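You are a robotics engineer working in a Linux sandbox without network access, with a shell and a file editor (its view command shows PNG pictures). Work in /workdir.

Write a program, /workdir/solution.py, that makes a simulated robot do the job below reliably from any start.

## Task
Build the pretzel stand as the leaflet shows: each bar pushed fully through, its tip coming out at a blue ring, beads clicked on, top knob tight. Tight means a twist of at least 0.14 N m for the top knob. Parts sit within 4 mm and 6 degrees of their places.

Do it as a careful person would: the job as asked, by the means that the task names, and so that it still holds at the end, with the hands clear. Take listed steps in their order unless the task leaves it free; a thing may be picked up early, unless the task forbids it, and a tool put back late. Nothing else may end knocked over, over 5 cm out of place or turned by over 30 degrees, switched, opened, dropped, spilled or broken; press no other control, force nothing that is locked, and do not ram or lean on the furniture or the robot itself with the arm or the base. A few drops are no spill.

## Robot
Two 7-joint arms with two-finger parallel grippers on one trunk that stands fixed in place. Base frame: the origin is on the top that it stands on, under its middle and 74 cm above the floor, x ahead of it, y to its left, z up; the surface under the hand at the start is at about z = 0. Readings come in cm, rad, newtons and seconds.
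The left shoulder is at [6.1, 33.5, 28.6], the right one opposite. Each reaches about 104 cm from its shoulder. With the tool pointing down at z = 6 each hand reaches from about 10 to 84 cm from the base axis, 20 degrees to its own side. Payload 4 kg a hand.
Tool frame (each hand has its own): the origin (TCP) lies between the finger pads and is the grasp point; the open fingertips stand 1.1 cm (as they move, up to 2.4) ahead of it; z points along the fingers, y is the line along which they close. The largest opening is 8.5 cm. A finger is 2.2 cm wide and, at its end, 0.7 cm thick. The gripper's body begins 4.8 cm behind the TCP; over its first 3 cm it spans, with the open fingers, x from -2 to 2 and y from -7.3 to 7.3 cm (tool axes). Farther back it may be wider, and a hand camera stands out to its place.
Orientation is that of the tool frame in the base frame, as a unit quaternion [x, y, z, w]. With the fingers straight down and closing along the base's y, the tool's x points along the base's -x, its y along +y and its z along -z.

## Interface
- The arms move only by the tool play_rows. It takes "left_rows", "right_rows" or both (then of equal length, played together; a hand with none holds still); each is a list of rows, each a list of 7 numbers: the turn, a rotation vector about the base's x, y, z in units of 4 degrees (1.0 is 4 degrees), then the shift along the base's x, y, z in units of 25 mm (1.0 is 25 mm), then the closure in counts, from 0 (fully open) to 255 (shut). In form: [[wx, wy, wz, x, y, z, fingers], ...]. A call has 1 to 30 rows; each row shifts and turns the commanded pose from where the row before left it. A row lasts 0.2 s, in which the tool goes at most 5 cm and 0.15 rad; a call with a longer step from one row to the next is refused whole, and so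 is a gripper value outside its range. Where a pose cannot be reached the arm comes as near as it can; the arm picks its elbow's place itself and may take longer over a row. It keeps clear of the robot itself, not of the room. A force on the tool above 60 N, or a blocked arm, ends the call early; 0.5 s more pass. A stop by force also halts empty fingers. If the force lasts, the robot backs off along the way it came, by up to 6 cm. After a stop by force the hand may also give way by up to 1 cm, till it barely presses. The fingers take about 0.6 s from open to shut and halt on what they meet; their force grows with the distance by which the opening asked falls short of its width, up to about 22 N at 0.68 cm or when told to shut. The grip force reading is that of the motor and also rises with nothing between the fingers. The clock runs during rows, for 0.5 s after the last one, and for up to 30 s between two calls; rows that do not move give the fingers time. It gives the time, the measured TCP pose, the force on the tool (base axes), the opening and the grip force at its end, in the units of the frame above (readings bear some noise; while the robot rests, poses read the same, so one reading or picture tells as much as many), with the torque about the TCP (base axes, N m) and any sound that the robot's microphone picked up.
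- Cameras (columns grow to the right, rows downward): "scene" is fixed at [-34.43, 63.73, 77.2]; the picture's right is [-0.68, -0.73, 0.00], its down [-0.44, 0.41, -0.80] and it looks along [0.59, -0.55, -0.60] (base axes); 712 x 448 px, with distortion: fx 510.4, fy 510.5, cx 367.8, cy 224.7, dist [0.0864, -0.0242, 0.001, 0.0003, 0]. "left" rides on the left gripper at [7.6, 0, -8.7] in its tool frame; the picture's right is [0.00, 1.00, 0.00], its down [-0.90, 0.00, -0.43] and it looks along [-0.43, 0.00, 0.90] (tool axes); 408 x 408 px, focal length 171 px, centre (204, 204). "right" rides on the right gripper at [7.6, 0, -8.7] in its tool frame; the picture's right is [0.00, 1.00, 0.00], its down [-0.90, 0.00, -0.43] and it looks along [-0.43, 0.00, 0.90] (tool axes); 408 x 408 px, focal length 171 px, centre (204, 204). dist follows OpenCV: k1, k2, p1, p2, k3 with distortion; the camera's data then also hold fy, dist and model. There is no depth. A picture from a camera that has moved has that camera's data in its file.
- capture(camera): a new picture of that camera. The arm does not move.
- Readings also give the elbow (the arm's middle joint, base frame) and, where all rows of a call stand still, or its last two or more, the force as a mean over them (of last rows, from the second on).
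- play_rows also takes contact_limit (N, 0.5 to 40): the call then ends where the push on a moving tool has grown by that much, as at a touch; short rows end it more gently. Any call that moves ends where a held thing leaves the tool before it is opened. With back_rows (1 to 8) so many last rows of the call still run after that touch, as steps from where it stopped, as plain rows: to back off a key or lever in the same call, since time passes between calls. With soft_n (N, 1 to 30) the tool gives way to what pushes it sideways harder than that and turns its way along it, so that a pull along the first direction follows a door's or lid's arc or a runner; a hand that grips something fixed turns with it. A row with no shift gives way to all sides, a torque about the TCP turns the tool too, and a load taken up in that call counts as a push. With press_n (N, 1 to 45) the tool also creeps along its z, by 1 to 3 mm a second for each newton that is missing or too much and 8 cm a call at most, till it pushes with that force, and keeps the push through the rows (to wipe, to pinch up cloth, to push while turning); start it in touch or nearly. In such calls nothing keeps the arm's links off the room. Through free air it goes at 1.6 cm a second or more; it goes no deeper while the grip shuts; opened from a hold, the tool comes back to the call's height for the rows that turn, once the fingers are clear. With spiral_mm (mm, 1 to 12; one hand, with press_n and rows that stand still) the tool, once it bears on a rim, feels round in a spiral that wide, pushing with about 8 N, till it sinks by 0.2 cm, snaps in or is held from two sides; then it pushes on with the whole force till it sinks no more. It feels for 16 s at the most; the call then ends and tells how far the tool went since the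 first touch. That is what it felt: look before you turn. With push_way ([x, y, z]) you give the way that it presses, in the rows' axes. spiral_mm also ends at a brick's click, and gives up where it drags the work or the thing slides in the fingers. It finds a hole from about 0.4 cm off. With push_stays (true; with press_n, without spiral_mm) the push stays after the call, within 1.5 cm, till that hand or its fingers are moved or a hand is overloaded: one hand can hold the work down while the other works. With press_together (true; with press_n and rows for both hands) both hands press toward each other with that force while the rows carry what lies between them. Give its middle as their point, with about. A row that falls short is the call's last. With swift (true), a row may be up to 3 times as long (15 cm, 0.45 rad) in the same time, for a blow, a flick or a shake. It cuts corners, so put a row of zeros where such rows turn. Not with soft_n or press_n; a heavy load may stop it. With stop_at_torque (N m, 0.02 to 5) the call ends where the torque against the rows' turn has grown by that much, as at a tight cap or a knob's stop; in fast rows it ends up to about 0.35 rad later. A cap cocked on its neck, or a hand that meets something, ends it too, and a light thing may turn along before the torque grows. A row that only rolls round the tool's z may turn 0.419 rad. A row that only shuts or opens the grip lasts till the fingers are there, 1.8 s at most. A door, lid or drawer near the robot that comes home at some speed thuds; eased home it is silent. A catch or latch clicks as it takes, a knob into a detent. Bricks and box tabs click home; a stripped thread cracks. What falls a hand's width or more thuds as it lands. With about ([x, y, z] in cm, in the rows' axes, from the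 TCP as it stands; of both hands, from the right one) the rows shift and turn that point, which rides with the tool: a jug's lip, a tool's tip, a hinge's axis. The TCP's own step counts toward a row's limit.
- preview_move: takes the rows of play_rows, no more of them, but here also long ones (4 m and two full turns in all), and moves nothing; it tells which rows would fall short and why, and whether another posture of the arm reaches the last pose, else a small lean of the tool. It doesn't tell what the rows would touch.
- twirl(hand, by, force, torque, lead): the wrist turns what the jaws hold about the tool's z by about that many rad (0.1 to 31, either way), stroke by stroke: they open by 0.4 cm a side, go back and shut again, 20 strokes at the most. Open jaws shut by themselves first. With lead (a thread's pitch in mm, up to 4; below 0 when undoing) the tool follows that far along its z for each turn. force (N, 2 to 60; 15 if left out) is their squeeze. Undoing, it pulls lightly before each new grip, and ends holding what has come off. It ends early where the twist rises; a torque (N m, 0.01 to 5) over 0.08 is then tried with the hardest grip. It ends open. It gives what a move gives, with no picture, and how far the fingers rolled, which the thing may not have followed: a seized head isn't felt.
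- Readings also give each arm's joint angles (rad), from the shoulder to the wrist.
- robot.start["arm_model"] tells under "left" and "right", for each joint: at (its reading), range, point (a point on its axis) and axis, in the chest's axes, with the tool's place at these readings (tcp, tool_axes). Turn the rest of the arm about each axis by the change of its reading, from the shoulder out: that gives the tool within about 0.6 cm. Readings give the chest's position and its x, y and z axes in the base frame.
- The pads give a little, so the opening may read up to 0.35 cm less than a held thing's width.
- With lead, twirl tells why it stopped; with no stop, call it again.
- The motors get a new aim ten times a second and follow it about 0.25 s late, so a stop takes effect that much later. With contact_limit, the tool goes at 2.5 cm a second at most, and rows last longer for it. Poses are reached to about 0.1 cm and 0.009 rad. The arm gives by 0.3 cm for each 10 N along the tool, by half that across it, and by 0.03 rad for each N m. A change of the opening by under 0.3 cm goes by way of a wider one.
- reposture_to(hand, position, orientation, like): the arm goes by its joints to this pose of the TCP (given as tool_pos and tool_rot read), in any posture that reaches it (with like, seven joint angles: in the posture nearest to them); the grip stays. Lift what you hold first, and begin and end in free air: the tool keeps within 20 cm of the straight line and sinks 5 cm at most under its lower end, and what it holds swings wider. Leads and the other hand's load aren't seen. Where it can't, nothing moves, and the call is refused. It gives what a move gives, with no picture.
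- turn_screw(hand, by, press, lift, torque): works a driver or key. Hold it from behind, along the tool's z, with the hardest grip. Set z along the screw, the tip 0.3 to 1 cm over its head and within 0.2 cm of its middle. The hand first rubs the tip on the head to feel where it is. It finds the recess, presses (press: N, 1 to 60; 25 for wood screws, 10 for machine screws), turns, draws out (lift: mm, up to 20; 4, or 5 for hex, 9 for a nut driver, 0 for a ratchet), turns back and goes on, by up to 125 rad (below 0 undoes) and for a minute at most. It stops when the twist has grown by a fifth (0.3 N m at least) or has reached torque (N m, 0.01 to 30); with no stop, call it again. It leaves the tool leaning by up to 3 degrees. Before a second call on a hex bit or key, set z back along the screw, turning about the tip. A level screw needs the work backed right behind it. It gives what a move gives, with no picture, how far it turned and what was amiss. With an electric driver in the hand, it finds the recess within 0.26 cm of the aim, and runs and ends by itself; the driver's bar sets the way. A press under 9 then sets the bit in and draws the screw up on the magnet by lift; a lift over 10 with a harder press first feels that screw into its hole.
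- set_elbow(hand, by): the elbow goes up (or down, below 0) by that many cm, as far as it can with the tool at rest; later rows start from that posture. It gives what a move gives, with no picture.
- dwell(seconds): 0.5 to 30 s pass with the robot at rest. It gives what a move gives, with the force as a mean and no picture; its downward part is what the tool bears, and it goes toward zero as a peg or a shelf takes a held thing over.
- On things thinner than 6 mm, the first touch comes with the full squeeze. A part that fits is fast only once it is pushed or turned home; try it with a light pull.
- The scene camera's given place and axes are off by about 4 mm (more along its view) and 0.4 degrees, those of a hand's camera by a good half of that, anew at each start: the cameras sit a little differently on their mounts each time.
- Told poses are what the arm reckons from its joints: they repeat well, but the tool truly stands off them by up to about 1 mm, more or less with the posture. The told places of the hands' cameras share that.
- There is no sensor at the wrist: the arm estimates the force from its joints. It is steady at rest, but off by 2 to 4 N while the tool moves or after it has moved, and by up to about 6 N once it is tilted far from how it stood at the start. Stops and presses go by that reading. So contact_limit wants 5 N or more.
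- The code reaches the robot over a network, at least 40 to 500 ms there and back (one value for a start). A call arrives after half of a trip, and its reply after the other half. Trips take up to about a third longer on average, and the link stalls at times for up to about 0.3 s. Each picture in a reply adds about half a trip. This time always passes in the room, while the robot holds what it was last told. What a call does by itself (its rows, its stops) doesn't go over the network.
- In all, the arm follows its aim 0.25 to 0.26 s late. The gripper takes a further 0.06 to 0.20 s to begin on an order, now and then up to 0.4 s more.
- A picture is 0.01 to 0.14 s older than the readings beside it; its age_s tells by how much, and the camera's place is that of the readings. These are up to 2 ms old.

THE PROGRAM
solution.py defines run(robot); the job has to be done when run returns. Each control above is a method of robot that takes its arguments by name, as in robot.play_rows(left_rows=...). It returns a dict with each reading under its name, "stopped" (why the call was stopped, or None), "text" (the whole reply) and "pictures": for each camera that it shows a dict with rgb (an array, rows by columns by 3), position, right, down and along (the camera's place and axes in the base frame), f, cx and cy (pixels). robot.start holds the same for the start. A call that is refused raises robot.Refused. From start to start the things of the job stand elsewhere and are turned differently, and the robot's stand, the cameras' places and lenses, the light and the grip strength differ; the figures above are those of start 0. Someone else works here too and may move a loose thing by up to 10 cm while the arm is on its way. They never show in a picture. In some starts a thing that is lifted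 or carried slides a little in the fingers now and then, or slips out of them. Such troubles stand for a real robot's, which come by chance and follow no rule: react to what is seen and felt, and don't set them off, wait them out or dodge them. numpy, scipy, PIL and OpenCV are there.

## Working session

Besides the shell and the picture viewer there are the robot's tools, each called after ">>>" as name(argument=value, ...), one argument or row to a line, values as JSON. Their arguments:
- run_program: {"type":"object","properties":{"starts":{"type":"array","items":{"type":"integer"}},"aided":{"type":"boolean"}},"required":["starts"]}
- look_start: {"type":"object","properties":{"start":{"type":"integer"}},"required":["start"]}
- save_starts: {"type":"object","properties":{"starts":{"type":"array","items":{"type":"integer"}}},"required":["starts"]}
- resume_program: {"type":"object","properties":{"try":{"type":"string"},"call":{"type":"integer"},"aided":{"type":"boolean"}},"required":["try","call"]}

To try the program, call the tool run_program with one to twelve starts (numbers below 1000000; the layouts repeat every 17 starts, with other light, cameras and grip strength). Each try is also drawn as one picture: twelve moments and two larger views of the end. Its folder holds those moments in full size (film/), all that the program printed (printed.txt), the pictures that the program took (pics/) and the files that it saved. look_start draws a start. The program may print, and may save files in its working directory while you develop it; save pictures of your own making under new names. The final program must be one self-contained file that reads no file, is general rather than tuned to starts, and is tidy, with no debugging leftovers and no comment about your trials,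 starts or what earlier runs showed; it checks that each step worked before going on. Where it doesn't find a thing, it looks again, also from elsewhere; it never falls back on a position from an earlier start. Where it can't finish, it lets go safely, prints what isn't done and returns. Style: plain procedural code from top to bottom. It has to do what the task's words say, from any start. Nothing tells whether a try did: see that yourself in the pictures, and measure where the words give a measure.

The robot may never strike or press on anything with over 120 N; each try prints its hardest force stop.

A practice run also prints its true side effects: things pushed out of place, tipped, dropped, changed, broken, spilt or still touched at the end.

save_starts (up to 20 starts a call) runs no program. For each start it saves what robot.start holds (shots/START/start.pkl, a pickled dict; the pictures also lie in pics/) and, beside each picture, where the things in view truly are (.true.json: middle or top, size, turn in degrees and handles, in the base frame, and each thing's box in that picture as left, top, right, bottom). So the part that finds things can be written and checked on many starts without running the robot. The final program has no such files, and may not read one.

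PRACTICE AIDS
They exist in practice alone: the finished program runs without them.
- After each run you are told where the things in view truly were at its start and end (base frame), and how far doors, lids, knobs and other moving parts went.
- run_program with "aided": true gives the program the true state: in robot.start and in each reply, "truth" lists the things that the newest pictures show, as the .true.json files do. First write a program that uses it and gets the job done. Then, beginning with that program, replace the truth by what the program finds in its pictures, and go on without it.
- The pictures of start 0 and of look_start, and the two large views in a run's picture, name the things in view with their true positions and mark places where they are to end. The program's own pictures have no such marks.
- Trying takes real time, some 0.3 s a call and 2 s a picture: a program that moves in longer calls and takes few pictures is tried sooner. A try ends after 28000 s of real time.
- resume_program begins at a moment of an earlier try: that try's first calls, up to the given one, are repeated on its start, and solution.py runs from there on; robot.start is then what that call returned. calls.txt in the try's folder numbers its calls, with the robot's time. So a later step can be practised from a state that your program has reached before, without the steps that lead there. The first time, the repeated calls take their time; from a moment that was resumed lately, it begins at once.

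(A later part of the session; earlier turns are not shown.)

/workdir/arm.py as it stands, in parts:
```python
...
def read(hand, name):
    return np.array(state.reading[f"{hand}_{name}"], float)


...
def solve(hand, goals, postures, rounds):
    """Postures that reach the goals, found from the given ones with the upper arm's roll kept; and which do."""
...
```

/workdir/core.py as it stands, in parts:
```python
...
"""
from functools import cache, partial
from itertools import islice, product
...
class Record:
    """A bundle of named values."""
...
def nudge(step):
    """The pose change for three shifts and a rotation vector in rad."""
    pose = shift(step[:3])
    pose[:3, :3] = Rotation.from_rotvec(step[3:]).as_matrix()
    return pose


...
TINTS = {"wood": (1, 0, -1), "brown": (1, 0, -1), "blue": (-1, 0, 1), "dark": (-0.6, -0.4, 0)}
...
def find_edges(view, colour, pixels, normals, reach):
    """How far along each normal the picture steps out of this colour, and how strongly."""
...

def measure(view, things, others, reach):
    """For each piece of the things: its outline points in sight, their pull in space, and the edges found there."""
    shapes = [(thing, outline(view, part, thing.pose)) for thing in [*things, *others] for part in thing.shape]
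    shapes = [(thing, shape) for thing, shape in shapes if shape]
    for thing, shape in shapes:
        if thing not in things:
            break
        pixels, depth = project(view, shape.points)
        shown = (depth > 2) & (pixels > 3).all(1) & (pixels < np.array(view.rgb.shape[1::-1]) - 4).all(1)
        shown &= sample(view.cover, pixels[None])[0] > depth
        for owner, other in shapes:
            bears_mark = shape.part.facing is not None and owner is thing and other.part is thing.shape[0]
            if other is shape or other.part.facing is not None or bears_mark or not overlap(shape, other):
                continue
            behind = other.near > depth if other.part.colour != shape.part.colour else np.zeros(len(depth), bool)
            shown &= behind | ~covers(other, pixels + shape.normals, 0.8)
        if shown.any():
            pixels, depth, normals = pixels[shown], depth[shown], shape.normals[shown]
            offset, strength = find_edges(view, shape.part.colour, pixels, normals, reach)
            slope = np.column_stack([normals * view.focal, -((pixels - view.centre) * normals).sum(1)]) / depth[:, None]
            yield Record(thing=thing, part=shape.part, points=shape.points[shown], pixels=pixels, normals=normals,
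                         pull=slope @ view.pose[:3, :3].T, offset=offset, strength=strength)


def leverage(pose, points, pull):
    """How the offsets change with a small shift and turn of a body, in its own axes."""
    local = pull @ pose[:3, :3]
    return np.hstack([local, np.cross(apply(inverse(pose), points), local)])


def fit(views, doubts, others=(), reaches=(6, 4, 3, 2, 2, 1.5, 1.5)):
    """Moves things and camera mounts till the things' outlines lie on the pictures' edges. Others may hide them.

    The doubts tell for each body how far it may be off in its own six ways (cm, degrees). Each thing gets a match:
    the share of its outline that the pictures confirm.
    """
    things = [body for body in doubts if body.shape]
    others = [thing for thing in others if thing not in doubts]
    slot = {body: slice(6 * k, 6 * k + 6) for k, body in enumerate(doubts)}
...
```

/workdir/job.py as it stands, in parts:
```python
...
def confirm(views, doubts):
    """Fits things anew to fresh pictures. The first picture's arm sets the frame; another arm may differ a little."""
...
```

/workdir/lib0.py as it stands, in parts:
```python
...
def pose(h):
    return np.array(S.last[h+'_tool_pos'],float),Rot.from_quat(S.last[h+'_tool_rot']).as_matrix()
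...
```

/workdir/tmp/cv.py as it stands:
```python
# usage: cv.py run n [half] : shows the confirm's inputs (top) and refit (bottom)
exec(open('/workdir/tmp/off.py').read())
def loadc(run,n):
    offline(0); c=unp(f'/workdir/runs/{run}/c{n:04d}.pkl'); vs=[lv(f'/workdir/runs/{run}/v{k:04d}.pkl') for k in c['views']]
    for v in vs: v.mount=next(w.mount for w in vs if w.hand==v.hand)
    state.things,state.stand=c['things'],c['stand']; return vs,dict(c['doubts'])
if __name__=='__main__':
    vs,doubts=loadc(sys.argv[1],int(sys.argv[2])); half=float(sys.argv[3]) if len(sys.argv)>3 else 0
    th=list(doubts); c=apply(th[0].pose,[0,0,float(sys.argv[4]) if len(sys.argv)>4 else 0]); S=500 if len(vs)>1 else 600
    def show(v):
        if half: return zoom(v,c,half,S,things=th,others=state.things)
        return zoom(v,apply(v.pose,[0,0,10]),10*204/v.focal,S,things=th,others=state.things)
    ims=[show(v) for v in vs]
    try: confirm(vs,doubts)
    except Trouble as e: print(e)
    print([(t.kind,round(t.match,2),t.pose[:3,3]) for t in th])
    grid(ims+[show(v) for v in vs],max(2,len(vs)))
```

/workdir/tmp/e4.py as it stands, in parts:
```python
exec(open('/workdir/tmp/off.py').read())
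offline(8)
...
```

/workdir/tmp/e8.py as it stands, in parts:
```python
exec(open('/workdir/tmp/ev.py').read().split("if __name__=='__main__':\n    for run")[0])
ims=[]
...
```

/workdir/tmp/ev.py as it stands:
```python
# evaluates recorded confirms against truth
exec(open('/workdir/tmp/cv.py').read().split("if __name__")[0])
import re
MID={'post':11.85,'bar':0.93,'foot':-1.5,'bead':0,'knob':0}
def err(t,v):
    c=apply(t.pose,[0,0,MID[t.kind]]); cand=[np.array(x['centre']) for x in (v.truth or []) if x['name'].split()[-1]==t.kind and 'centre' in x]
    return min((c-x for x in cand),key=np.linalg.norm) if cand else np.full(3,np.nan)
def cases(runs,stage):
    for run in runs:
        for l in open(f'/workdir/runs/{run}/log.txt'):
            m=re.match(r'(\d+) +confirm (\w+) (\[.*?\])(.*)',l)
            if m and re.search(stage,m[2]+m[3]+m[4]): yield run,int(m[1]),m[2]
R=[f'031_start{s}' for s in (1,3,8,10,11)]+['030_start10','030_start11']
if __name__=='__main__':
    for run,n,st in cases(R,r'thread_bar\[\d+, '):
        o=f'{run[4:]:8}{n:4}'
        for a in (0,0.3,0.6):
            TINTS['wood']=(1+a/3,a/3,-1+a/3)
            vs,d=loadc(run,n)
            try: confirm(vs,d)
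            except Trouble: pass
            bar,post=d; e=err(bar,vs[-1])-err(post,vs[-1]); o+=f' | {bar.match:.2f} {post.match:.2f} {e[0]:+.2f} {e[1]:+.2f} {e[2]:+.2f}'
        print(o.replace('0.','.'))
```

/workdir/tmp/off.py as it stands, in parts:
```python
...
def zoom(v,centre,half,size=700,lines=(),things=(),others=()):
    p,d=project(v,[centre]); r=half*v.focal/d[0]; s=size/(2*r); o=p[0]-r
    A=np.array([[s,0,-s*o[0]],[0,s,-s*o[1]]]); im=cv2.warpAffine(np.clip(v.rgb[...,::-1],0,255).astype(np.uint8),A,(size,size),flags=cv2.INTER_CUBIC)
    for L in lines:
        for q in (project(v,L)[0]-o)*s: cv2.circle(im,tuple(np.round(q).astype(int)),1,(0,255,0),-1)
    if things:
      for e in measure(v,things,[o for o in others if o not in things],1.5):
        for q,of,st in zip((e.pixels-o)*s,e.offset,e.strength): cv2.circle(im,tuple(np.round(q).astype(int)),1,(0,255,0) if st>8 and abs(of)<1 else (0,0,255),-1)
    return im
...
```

View /workdir/tmp/a.png

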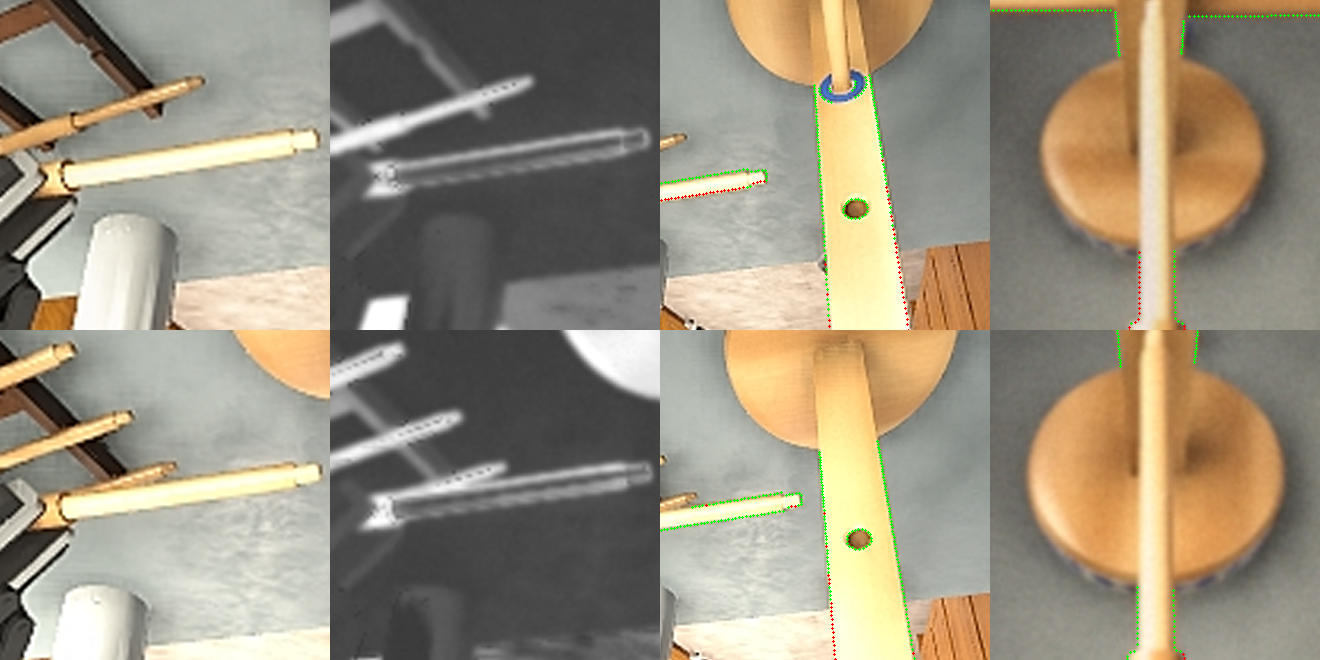

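```bash
cd /workdir && export OMP_NUM_THREADS=1 OPENBLAS_NUM_THREADS=1; cp core.py old/core_c5a.py; python3 - <<'E'
s=open('core.py').read()
s=s.replace('''def measure(view, things, others, reach):
    """For each piece of the things: its outline points in sight, their pull in space, and the edges found there."""''','''def measure(view, things, others, reach, swelling):
    """For each piece of the things: its outline points in sight, their pull in space, and the edges found there."""''')
s=s.replace('''            offset, strength = find_edges(view, shape.part.colour, pixels, normals, reach)
''','''            patch = view, thing, shape.part.colour
            offset, strength = find_edges(view, shape.part.colour, pixels + swelling[patch] * normals, normals, reach)
''')
s=s.replace('''yield Record(thing=thing, part=shape.part, points''','''yield Record(thing=thing, patch=patch, points''')
a=s.index('def fit(')
s=s[:a]+'''SWELL = 0.5


def fit(views, doubts, others=(), reaches=(6, 4, 3, 2, 2, 1.5, 1.5)):
    """Moves things and camera mounts till the things' outlines lie on the pictures' edges. Others may hide them.

    The doubts tell for each body how far it may be off in its own six ways (cm, degrees). Glare and blur may swell or
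    shrink each patch of colour a little. Each thing gets a match: the share of its outline that the pictures confirm.
    """
    things = [body for body in doubts if body.shape]
    others = [thing for thing in others if thing not in doubts]
    slot = {body: slice(6 * k, 6 * k + 6) for k, body in enumerate(doubts)}
    prior = 1 / np.maximum(np.array([*doubts.values()]) * np.repeat([1, np.pi / 180], 3), 1e-6).ravel() ** 2
    moved, swelling = np.zeros(len(prior)), defaultdict(float)
    for reach in reaches:
        for view in views:
            view.pose = view.base @ view.mount.pose
        edges = [edge for view in views for edge in measure(view, things, others, reach, swelling)]
        if not edges:
            break
        patches = list(swelling)
        rows = [np.zeros((len(edge.offset), len(prior) + len(patches))) for edge in edges]
        for row, edge in zip(rows, edges):
            view = edge.patch[0]
            row[:, slot[edge.thing]] = leverage(edge.thing.pose, edge.points, edge.pull)
            row[:, len(prior) + patches.index(edge.patch)] = 1
            if view.mount in slot:
                row[:, slot[view.mount]] = -leverage(view.pose, edge.points, edge.pull)
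        rows, offset = np.vstack(rows), np.hstack([edge.offset for edge in edges])
        trust = np.clip(np.hstack([edge.strength for edge in edges]) / 25 - 0.2, 0, 1)
        stiffness, strain = np.append(prior, np.full(len(patches), (reach / 1.5) ** 2 / SWELL ** 2)), np.append(moved, [*swelling.values()])
        step = np.zeros(len(stiffness))
        for width in (reach, reach / 2, reach / 3):
            weight = trust / (1 + ((offset - rows @ step) / width) ** 2) ** 2
            step = np.linalg.solve(rows.T * weight @ rows + np.diag(stiffness), rows.T @ (weight * offset) - stiffness * strain)
        moved += step[:len(prior)]
        for patch, change in zip(patches, step[len(prior):]):
            swelling[patch] = np.clip(swelling[patch] + change, -1, 1)
        for body in doubts:
            body.pose = body.pose @ nudge(step[slot[body]])
    for thing in things:
        good = [(edge.strength > 8) & (abs(edge.offset) < 1) for edge in edges if edge.thing is thing]
        thing.match = sum(g.sum() for g in good) / max(sum(len(g) for g in good), 20)
    for view in views:
        view.pose = view.base @ view.mount.pose
'''
s=s.replace("from functools import cache, partial","from collections import defaultdict\nfrom functools import cache, partial")
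open('core.py','w').write(s)
o=open('tmp/off.py').read()
o=o.replace("if o not in things],1.5):","if o not in things],1.5,defaultdict(float)):")
open('tmp/off.py','w').write(o)
E
cat > tmp/ev2.py <<'E'
exec(open('/workdir/tmp/ev.py').read().split("if __name__=='__main__':\n    for run")[0])
from multiprocessing import Pool
C=list(cases(R,r'.'))
CONF=eval(sys.argv[1])
def one(c):
    run,n,st=c; out=[]
    for a,sw in CONF:
        TINTS['wood']=(1+a/3,a/3,-1+a/3); globals()['SWELL']=sw
        vs,d=loadc(run,n)
        try: confirm(vs,d)
        except Trouble: pass
        th=list(d); es=[err(t,vs[-1]) for t in th]
        inhand=d[th[0]][1]<0.2 and st=='pick' and th[0].pose[2,3]>5
        out.append([(f'{st}{len(vs)}{"h" if st=="pick" and th[0].pose[2,3]>5 else ""}:{t.kind}',t.match,e) for t,e in zip(th,es)]+[(f'{st}{len(vs)}:{t.kind}-{th[0].kind}',1,e-es[0]) for t,e in zip(th[1:],es[1:])])
    return out
with Pool(2) as p: res=p.map(one,C)
keys=sorted({x[0] for r in res for x in r[0]})
for k in keys:
    o=f'{k:26}'
    for i in range(len(CONF)):
        L=[x for r in res for x in r[i] if x[0]==k and np.linalg.norm(x[2])<3]
        if not L: continue
        e=np.array([x[2] for x in L]); m=np.array([x[1] for x in L])
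        o+=f' |{len(L):3} m{np.percentile(m,10):.2f} {np.sqrt((e**2).mean(0))[0]:.2f} {np.sqrt((e**2).mean(0))[1]:.2f} {np.sqrt((e**2).mean(0))[2]:.2f}'
    print(o.replace('0.','.'))
E
time python3 tmp/ev2.py "[(0,0.001),(0,0.5),(0.15,0.5),(0.3,0.5),(0.15,0.2)]"
```

```text
build_level1:bar           | 21 m.92 .14 .22 .13 | 21 m.89 .10 .22 .09 | 21 m.91 .13 .24 .11 | 21 m.92 .11 .25 .08 | 21 m.92 .12 .24 .09
build_level1:bar-post      | 21 m1.00 .17 .20 .11 | 21 m1.00 .16 .20 .07 | 21 m1.00 .22 .23 .11 | 21 m1.00 .16 .18 .06 | 21 m1.00 .23 .22 .07
build_level1:bead          | 20 m.84 .18 .09 .17 | 20 m.88 .17 .09 .13 | 20 m.88 .18 .08 .15 | 20 m.88 .17 .09 .13 | 20 m.86 .17 .10 .14
build_level1:bead-post     | 20 m1.00 .22 .09 .16 | 20 m1.00 .21 .11 .13 | 20 m1.00 .21 .21 .14 | 20 m1.00 .22 .21 .13 | 20 m1.00 .24 .19 .12
build_level1:post          | 21 m.77 .16 .09 .06 | 21 m.78 .14 .10 .04 | 21 m.75 .16 .19 .06 | 21 m.72 .17 .19 .07 | 21 m.70 .25 .16 .08
find_foot1:foot            | 14 m.96 .08 .07 .02 | 14 m.96 .08 .07 .02 | 14 m.79 .08 .08 .02 | 14 m.76 .09 .09 .02 | 14 m.79 .08 .08 .02
pick1:bar                  | 21 m.96 .07 .12 .15 | 21 m.97 .07 .12 .06 | 21 m.97 .07 .12 .08 | 21 m.97 .07 .12 .09 | 21 m.97 .07 .12 .08
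pick1:bead                 | 16 m.90 .10 .11 .05 | 16 m.95 .10 .12 .05 | 16 m.95 .10 .12 .05 | 16 m.95 .10 .12 .05 | 16 m.95 .10 .11 .05
pick1:knob                 |  4 m.99 .09 .07 .00 |  4 m.99 .09 .06 .00 |  4 m.99 .09 .06 .00 |  4 m.99 .09 .06 .00 |  4 m.99 .09 .06 .00
pick1:post                 | 12 m.97 .65 .47 .01 | 12 m.97 .66 .47 .00 | 12 m.98 .65 .46 .00 | 11 m.98 .08 .08 .00 | 12 m.98 .66 .46 .00
pick1h:bar                 | 21 m.93 .07 .14 .24 | 21 m.92 .07 .11 .15 | 21 m.91 .07 .11 .15 | 21 m.90 .08 .11 .16 | 21 m.92 .07 .11 .16
pick1h:bead                | 15 m.59 .11 .17 .13 | 15 m.57 .19 .15 .12 | 15 m.57 .19 .15 .12 | 15 m.57 .19 .15 .12 | 15 m.59 .11 .16 .13
pick1h:knob                |  4 m.91 .05 .08 .15 |  4 m.92 .05 .07 .06 |  4 m.92 .05 .07 .06 |  4 m.92 .05 .07 .06 |  4 m.92 .05 .07 .12
pick1h:post                | 11 m.89 .09 .09 .14 | 11 m.88 .09 .08 .10 | 11 m.89 .09 .08 .11 | 11 m.89 .09 .08 .12 | 11 m.89 .09 .08 .13
put_down1:bar              |  4 m.93 .40 .27 .25 |  4 m.92 .47 .17 .18 |  4 m.92 .47 .18 .22 |  4 m.91 .47 .19 .20 |  4 m.92 .43 .24 .20
put_down1:knob             |  2 m.93 .05 .04 .28 |  2 m.93 .05 .08 .30 |  2 m.93 .05 .08 .30 |  2 m.93 .05 .08 .30 |  2 m.93 .03 .05 .28
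put_down1:post             |  3 m.97 .04 .09 .04 |  3 m.98 .04 .09 .04 |  3 m.98 .04 .09 .04 |  3 m.98 .04 .09 .03 |  3 m.98 .04 .09 .03
screw_on_knob1:post        |  3 m.92 .10 .17 .07 |  3 m.91 .10 .14 .06 |  3 m.89 .10 .16 .06 |  3 m.87 .10 .17 .06 |  3 m.89 .10 .17 .06
screw_on_knob2:knob        |  6 m.32 .24 .09 .36 |  6 m.32 .22 .08 .34 |  6 m.31 .18 .09 .33 |  6 m.32 .20 .14 .33 |  6 m.30 .27 .10 .37
screw_on_knob2:knob-post   |  6 m1.00 .40 .11 .39 |  6 m1.00 .38 .12 .39 |  6 m1.00 .36 .12 .37 |  6 m1.00 .37 .11 .39 |  6 m1.00 .44 .12 .41
screw_on_knob2:post        |  6 m.66 .22 .19 .08 |  6 m.70 .25 .17 .09 |  6 m.69 .26 .20 .08 |  6 m.69 .25 .20 .09 |  6 m.70 .26 .20 .09
set_bar1:bar               | 10 m.91 .42 .72 .50 | 10 m.90 .10 .18 .06 | 10 m.94 .12 .18 .07 | 10 m.86 .12 .18 .07 | 10 m.92 .17 .19 .23
set_bar1:bar-post          | 10 m1.00 .43 .74 .48 | 10 m1.00 .09 .16 .08 | 10 m1.00 .11 .14 .07 | 10 m1.00 .12 .14 .07 | 10 m1.00 .23 .15 .25
set_bar1:post              | 10 m.77 .19 .09 .09 | 10 m.78 .09 .07 .05 | 10 m.76 .10 .13 .06 | 10 m.75 .11 .14 .06 | 10 m.76 .19 .15 .08
set_bead1:bead             | 33 m.73 .07 .18 .21 | 33 m.72 .07 .17 .20 | 33 m.72 .07 .17 .20 | 33 m.72 .07 .17 .20 | 33 m.73 .07 .18 .20
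set_bead2:bar              |  3 m.47 .21 .16 .10 |  3 m.47 .17 .12 .11 |  3 m.40 .19 .16 .11 |  3 m.18 .24 .24 .06 |  3 m.40 .23 .21 .11
set_post1:foot             |  9 m.97 .08 .07 .01 |  9 m.97 .08 .06 .01 |  9 m.88 .08 .06 .01 |  9 m.84 .09 .06 .01 |  9 m.88 .08 .06 .01
set_post1:foot-post        |  4 m1.00 .08 .11 .14 |  4 m1.00 .10 .14 .13 |  4 m1.00 .11 .16 .13 |  4 m1.00 .13 .18 .13 |  4 m1.00 .09 .14 .14
set_post1:post             |  4 m.82 .06 .12 .14 |  4 m.86 .08 .17 .12 |  4 m.86 .09 .17 .12 |  4 m.87 .09 .19 .12 |  4 m.83 .07 .14 .14
set_post2:foot             | 27 m.95 .09 .05 .01 | 27 m.95 .10 .05 .01 | 27 m.86 .10 .05 .01 | 27 m.84 .11 .05 .01 | 27 m.86 .10 .05 .01
set_post2:foot-post        | 27 m1.00 .07 .05 .10 | 27 m1.00 .07 .04 .09 | 27 m1.00 .06 .05 .10 | 27 m1.00 .13 .10 .10 | 27 m1.00 .13 .08 .10
set_post2:post             | 27 m.74 .07 .07 .10 | 27 m.75 .07 .05 .09 | 27 m.75 .07 .06 .10 | 27 m.74 .14 .10 .10 | 27 m.75 .14 .08 .10
thread_bar1:bar            | 16 m.79 .07 .14 .20 | 16 m.82 .07 .14 .20 | 16 m.78 .08 .13 .20 | 16 m.73 .10 .14 .20 | 16 m.75 .08 .13 .20
thread_bar1:post           | 16 m.92 .08 .15 .07 | 16 m.93 .08 .14 .07 | 16 m.91 .08 .15 .07 | 16 m.88 .08 .17 .07 | 16 m.90 .08 .15 .07
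thread_bar1:post-bar       | 16 m1.00 .06 .19 .18 | 16 m1.00 .06 .19 .18 | 16 m1.00 .06 .19 .18 | 16 m1.00 .06 .21 .18 | 16 m1.00 .06 .19 .18
thread_bar2:bar            | 36 m.64 .13 .41 .20 | 36 m.88 .11 .16 .21 | 36 m.88 .12 .12 .22 | 36 m.83 .10 .12 .21 | 36 m.87 .12 .18 .22
thread_bar2:post           | 36 m.82 .11 .13 .08 | 36 m.86 .12 .12 .07 | 36 m.85 .13 .12 .08 | 36 m.83 .13 .12 .08 | 36 m.85 .12 .12 .08
thread_bar2:post-bar       | 36 m1.00 .20 .39 .19 | 36 m1.00 .14 .20 .18 | 36 m1.00 .15 .17 .19 | 36 m1.00 .10 .18 .18 | 36 m1.00 .14 .22 .19
real	1m9.523s
user	2m6.208s
sys	0m2.599s
```

```bash
cd /workdir && ls && wc -l core.py arm.py see.py job.py dbg.py && cat mk.sh && cat core.py
```

```text
__pycache__
arm.py
core.py
dbg.py
e1.py
e2.py
e3.py
e3lib.py
e4.py
e5.py
e6.py
e7.py
e8.py
exp.py
job.py
lib0.py
mk.sh
old
pics
runs
see.py
shots
solution.py
st.py
start0
state_.py
t1.py
tmp
  282 core.py
  354 arm.py
  274 see.py
  644 job.py
   95 dbg.py
 1649 total
#!/bin/bash
cd /workdir; cat "$@" > solution.py; python3 -m py_compile solution.py && echo built
"""Builds the pretzel stand: post into the foot, four bars with their beads, then the top knob.

Lengths are in cm, angles in degrees unless they are joint angles. A pose is a 4 x 4 matrix.
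"""
from collections import defaultdict
from functools import cache, partial
from itertools import islice, product

import cv2
import numpy as np
from scipy.spatial.distance import cdist
from scipy.spatial.transform import Rotation

X, Y, Z = np.eye(3)
HANDS = ("left", "right")


class Record:
    """A bundle of named values."""

    def __init__(self, **values):
        vars(self).update(values)


class Trouble(Exception):
    """A step did not work out."""


# ---------------------------------------------------------------- geometry

def unit(v):
    return np.asarray(v, float) / np.linalg.norm(v)


def shift(*v):
    pose = np.eye(4)
    pose[:3, 3] = np.hstack(v)
    return pose


def turn(axis, degrees):
    pose = np.eye(4)
    pose[:3, :3] = Rotation.from_rotvec(unit(axis) * np.radians(degrees)).as_matrix()
    return pose


def frame(origin, z, x):
    """The pose at origin whose z axis is z and whose x axis comes nearest to x."""
    z = unit(z)
    x = unit(x - z * np.dot(x, z))
    pose = shift(origin)
    pose[:3, :3] = np.column_stack([x, np.cross(z, x), z])
    return pose


def nudge(step):
    """The pose change for three shifts and a rotation vector in rad."""
    pose = shift(step[:3])
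    pose[:3, :3] = Rotation.from_rotvec(step[3:]).as_matrix()
    return pose


def inverse(pose):
    return np.linalg.inv(pose)


def apply(pose, points):
    return np.asarray(points, float) @ pose[:3, :3].T + pose[:3, 3]


def gap(a, b):
    """The shift and the rotation vector (rad) that lead from pose a to pose b, in base axes."""
    return b[:3, 3] - a[:3, 3], Rotation.from_matrix(b[:3, :3] @ a[:3, :3].T).as_rotvec()


def heading(v):
    return np.degrees(np.arctan2(v[1], v[0]))


def level(degrees):
    return turn(Z, degrees)[:3, 0]


# ---------------------------------------------------------------- the parts, as sets of convex pieces

def box(xs, ys, zs):
    return np.array([[x, y, z] for x in xs for y in ys for z in zs], float)


def lathe(*profile, sides=32):
    """The corners of a turned piece about z, from (z, radius) pairs."""
    angles = np.arange(sides) * 2 * np.pi / sides
    return np.array([[r * np.cos(a), r * np.sin(a), z] for z, r in profile for a in angles])


def ovoid(radius, half_length):
    return lathe(*[(half_length * np.sin(a), radius * np.cos(a)) for a in np.linspace(-1.4, 1.4, 11)])


def piece(colour, corners, facing=None):
    """A convex solid, or with facing a flat mark that is seen from that side only."""
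    return Record(colour=colour, corners=corners, facing=facing)


HOLE_HEIGHTS = (10.5, 14.5, 18.5, 22.5)
ENTRY_SIDES = (0, -90, 180, 90)


def entry(k):
    """The plain mouth of hole k in the post's frame, with z leading in and x up."""
    out = level(ENTRY_SIDES[k])
    return frame(1.5 * out + HOLE_HEIGHTS[k] * Z, -out, Z)


def hole_marks():
    marks = []
    for k in range(4):
        way = entry(k)[:3, 2]
        marks.append(piece("dark", apply(entry(k), lathe((0.15, 0.55))), -way))
        marks.append(piece("blue", apply(entry(k), lathe((3.0, 1.28))), way))
        marks.append(piece("wood", apply(entry(k), lathe((3.0, 0.72))), way))
    return marks


SHAPES = {
    "foot": [piece("wood", lathe((0, 6.3), (-0.47, 7.27), (-0.83, 7.46), (-1.26, 7.5), sides=64)),
             piece("dark", box((-1.03, 1.03), (-1.03, 1.03), (-0.13,)), Z)],
    "post": [piece("wood", box((-1.5, 1.5), (-1.5, 1.5), (0, 25))),
             piece("wood", box((-1, 1), (-1, 1), (-2.2, 0))),
             piece("wood", lathe((25, 0.3), (25.9, 0.3)))] + hole_marks(),
    "bar": [piece("wood", lathe((0, 0.5), (10.5, 0.5))), piece("wood", lathe((10.5, 0.32), (11.5, 0.32))),
            piece("wood", lathe((-7.5, 0.75), (0, 0.75))), piece("wood", ovoid(1.14, 1.23) - 8.42 * Z)],
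    "bead": [piece("blue", lathe((-1.05, 0.73), (-0.53, 1.05), (0.03, 1.12), (0.6, 0.96), (1.05, 0.45))),
             piece("dark", lathe((-0.9, 0.37)), -Z)],
    "knob": [piece("brown", lathe((-1.8, 1.22), (-1.4, 1.53), (-0.8, 1.69), (-0.1, 1.65), (0.6, 1.45), (1.3, 0.95), (1.8, 0.2)))],
}


# ---------------------------------------------------------------- fitting shapes to pictures

TINTS = {"wood": (1, 0, -1), "brown": (1, 0, -1), "blue": (-1, 0, 1), "dark": (-0.6, -0.4, 0)}


def project(view, points):
    local = apply(inverse(view.pose), points)
    return view.centre + view.focal * local[:, :2] / np.maximum(local[:, 2:], 0.5), local[:, 2]


def sample(image, pixels):
    pixels = pixels.astype(np.float32)
    return cv2.remap(image, pixels[..., 0], pixels[..., 1], cv2.INTER_LINEAR, borderMode=cv2.BORDER_REPLICATE)


def cover(view, solids):
    """Notes in the view how near these convex solids are, so that what lies behind them counts as hidden."""
    for corners in solids:
        pixels, depth = project(view, corners)
        if depth.max() > 1:
            mask = np.zeros(view.cover.shape, np.uint8)
            cv2.fillConvexPoly(mask, cv2.convexHull(np.round(pixels).astype(np.int32)), 1)
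            np.minimum(view.cover, depth.min(), out=view.cover, where=cv2.dilate(mask, np.ones((3, 3))) > 0)


def outline(view, part, pose):
    """The outline of one piece in a picture: its polygon, and points along it with their outward normals."""
    corners = apply(pose, part.corners)
    pixels, depth = project(view, corners)
    if part.facing is not None and pose[:3, :3] @ part.facing @ unit(view.pose[:3, 3] - corners.mean(0)) < 0.25:
        return None
    if depth.max() < 1 or (pixels.max(0) < 0).any() or (pixels.min(0) > view.rgb.shape[1::-1]).any():
        return None
    ring = cv2.convexHull(pixels.astype(np.float32), returnPoints=False)[:, 0]
    ring = np.append(ring, ring[0])
    sides = np.diff(pixels[ring], axis=0)
    lengths = np.maximum(np.linalg.norm(sides, axis=1), 1e-6)
    normals = np.column_stack([sides[:, 1], -sides[:, 0]]) / lengths[:, None]
    run = np.append(0, np.cumsum(lengths))
    at = np.arange(0.5, run[-1], max(1.5, run[-1] / 400))
    side = np.searchsorted(run, at) - 1
    points = np.column_stack([np.interp(at, run, column) for column in corners[ring].T])
    return Record(part=part, corners=pixels[ring[:-1]], sides=normals, near=depth.min(), points=points,
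                  normals=normals[side], bounds=np.hstack([pixels.min(0), pixels.max(0)]).tolist())


def overlap(a, b):
    return all(a.bounds[k] < b.bounds[k + 2] + 2 and b.bounds[k] < a.bounds[k + 2] + 2 for k in (0, 1))


def covers(shape, pixels, margin):
    return (pixels @ shape.sides.T - (shape.corners * shape.sides).sum(1)).max(1) < margin


def find_edges(view, colour, pixels, normals, reach):
    """How far along each normal the picture steps out of this colour, and how strongly."""
    steps = np.arange(-reach - 1.5, reach + 1.6, 0.5)
    profile = sample(view.rgb, pixels[:, None] + steps[:, None] * normals[:, None]) @ TINTS[colour]
    fall = profile[:, :-4] - profile[:, 4:]
    steps = steps[2:-2]
    peaks = (fall[:, 1:-1] >= fall[:, :-2]) & (fall[:, 1:-1] >= fall[:, 2:])
    score = peaks * fall[:, 1:-1] * np.exp(-0.5 * (steps[1:-1] / reach) ** 2)
    rows, best = np.arange(len(pixels)), score.argmax(1) + 1
    before, peak, after = (fall[rows, best + k] for k in (-1, 0, 1))
    offset = steps[best] + np.clip(0.25 * (after - before) / np.maximum(2 * peak - before - after, 1e-3), -0.5, 0.5)
    return offset, np.where(score.max(1) > 0, peak, 0)


def measure(view, things, others, reach, swelling):
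    """For each piece of the things: its outline points in sight, their pull in space, and the edges found there."""
    shapes = [(thing, outline(view, part, thing.pose)) for thing in [*things, *others] for part in thing.shape]
    shapes = [(thing, shape) for thing, shape in shapes if shape]
    for thing, shape in shapes:
        if thing not in things:
            break
        pixels, depth = project(view, shape.points)
        shown = (depth > 2) & (pixels > 3).all(1) & (pixels < np.array(view.rgb.shape[1::-1]) - 4).all(1)
        shown &= sample(view.cover, pixels[None])[0] > depth
        for owner, other in shapes:
            bears_mark = shape.part.facing is not None and owner is thing and other.part is thing.shape[0]
            if other is shape or other.part.facing is not None or bears_mark or not overlap(shape, other):
                continue
            behind = other.near > depth if other.part.colour != shape.part.colour else np.zeros(len(depth), bool)
            shown &= behind | ~covers(other, pixels + shape.normals, 0.8)
        if shown.any():
            pixels, depth, normals = pixels[shown], depth[shown], shape.normals[shown]
            patch = view, thing, shape.part.colour
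            offset, strength = find_edges(view, shape.part.colour, pixels + swelling[patch] * normals, normals, reach)
            slope = np.column_stack([normals * view.focal, -((pixels - view.centre) * normals).sum(1)]) / depth[:, None]
            yield Record(thing=thing, patch=patch, points=shape.points[shown], pixels=pixels, normals=normals,
                         pull=slope @ view.pose[:3, :3].T, offset=offset, strength=strength)


def leverage(pose, points, pull):
    """How the offsets change with a small shift and turn of a body, in its own axes."""
    local = pull @ pose[:3, :3]
    return np.hstack([local, np.cross(apply(inverse(pose), points), local)])


SWELL = 0.5


def fit(views, doubts, others=(), reaches=(6, 4, 3, 2, 2, 1.5, 1.5)):
    """Moves things and camera mounts till the things' outlines lie on the pictures' edges. Others may hide them.

    The doubts tell for each body how far it may be off in its own six ways (cm, degrees). Glare and blur may swell or
    shrink each patch of colour a little. Each thing gets a match: the share of its outline that the pictures confirm.
    """
    things = [body for body in doubts if body.shape]
    others = [thing for thing in others if thing not in doubts]
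    slot = {body: slice(6 * k, 6 * k + 6) for k, body in enumerate(doubts)}
    prior = 1 / np.maximum(np.array([*doubts.values()]) * np.repeat([1, np.pi / 180], 3), 1e-6).ravel() ** 2
    moved, swelling = np.zeros(len(prior)), defaultdict(float)
    for reach in reaches:
        for view in views:
            view.pose = view.base @ view.mount.pose
        edges = [edge for view in views for edge in measure(view, things, others, reach, swelling)]
        if not edges:
            break
        patches = list(swelling)
        rows = [np.zeros((len(edge.offset), len(prior) + len(patches))) for edge in edges]
        for row, edge in zip(rows, edges):
            view = edge.patch[0]
            row[:, slot[edge.thing]] = leverage(edge.thing.pose, edge.points, edge.pull)
            row[:, len(prior) + patches.index(edge.patch)] = 1
            if view.mount in slot:
                row[:, slot[view.mount]] = -leverage(view.pose, edge.points, edge.pull)
        rows, offset = np.vstack(rows), np.hstack([edge.offset for edge in edges])
        trust = np.clip(np.hstack([edge.strength for edge in edges]) / 25 - 0.2, 0, 1)
        stiffness, strain = np.append(prior, np.full(len(patches), (reach / 1.5) ** 2 / SWELL ** 2)), np.append(moved, [*swelling.values()])
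        step = np.zeros(len(stiffness))
        for width in (reach, reach / 2, reach / 3):
            weight = trust / (1 + ((offset - rows @ step) / width) ** 2) ** 2
            step = np.linalg.solve(rows.T * weight @ rows + np.diag(stiffness), rows.T @ (weight * offset) - stiffness * strain)
        moved += step[:len(prior)]
        for patch, change in zip(patches, step[len(prior):]):
            swelling[patch] = np.clip(swelling[patch] + change, -1, 1)
        for body in doubts:
            body.pose = body.pose @ nudge(step[slot[body]])
    for thing in things:
        good = [(edge.strength > 8) & (abs(edge.offset) < 1) for edge in edges if edge.thing is thing]
        thing.match = sum(g.sum() for g in good) / max(sum(len(g) for g in good), 20)
    for view in views:
        view.pose = view.base @ view.mount.pose
```

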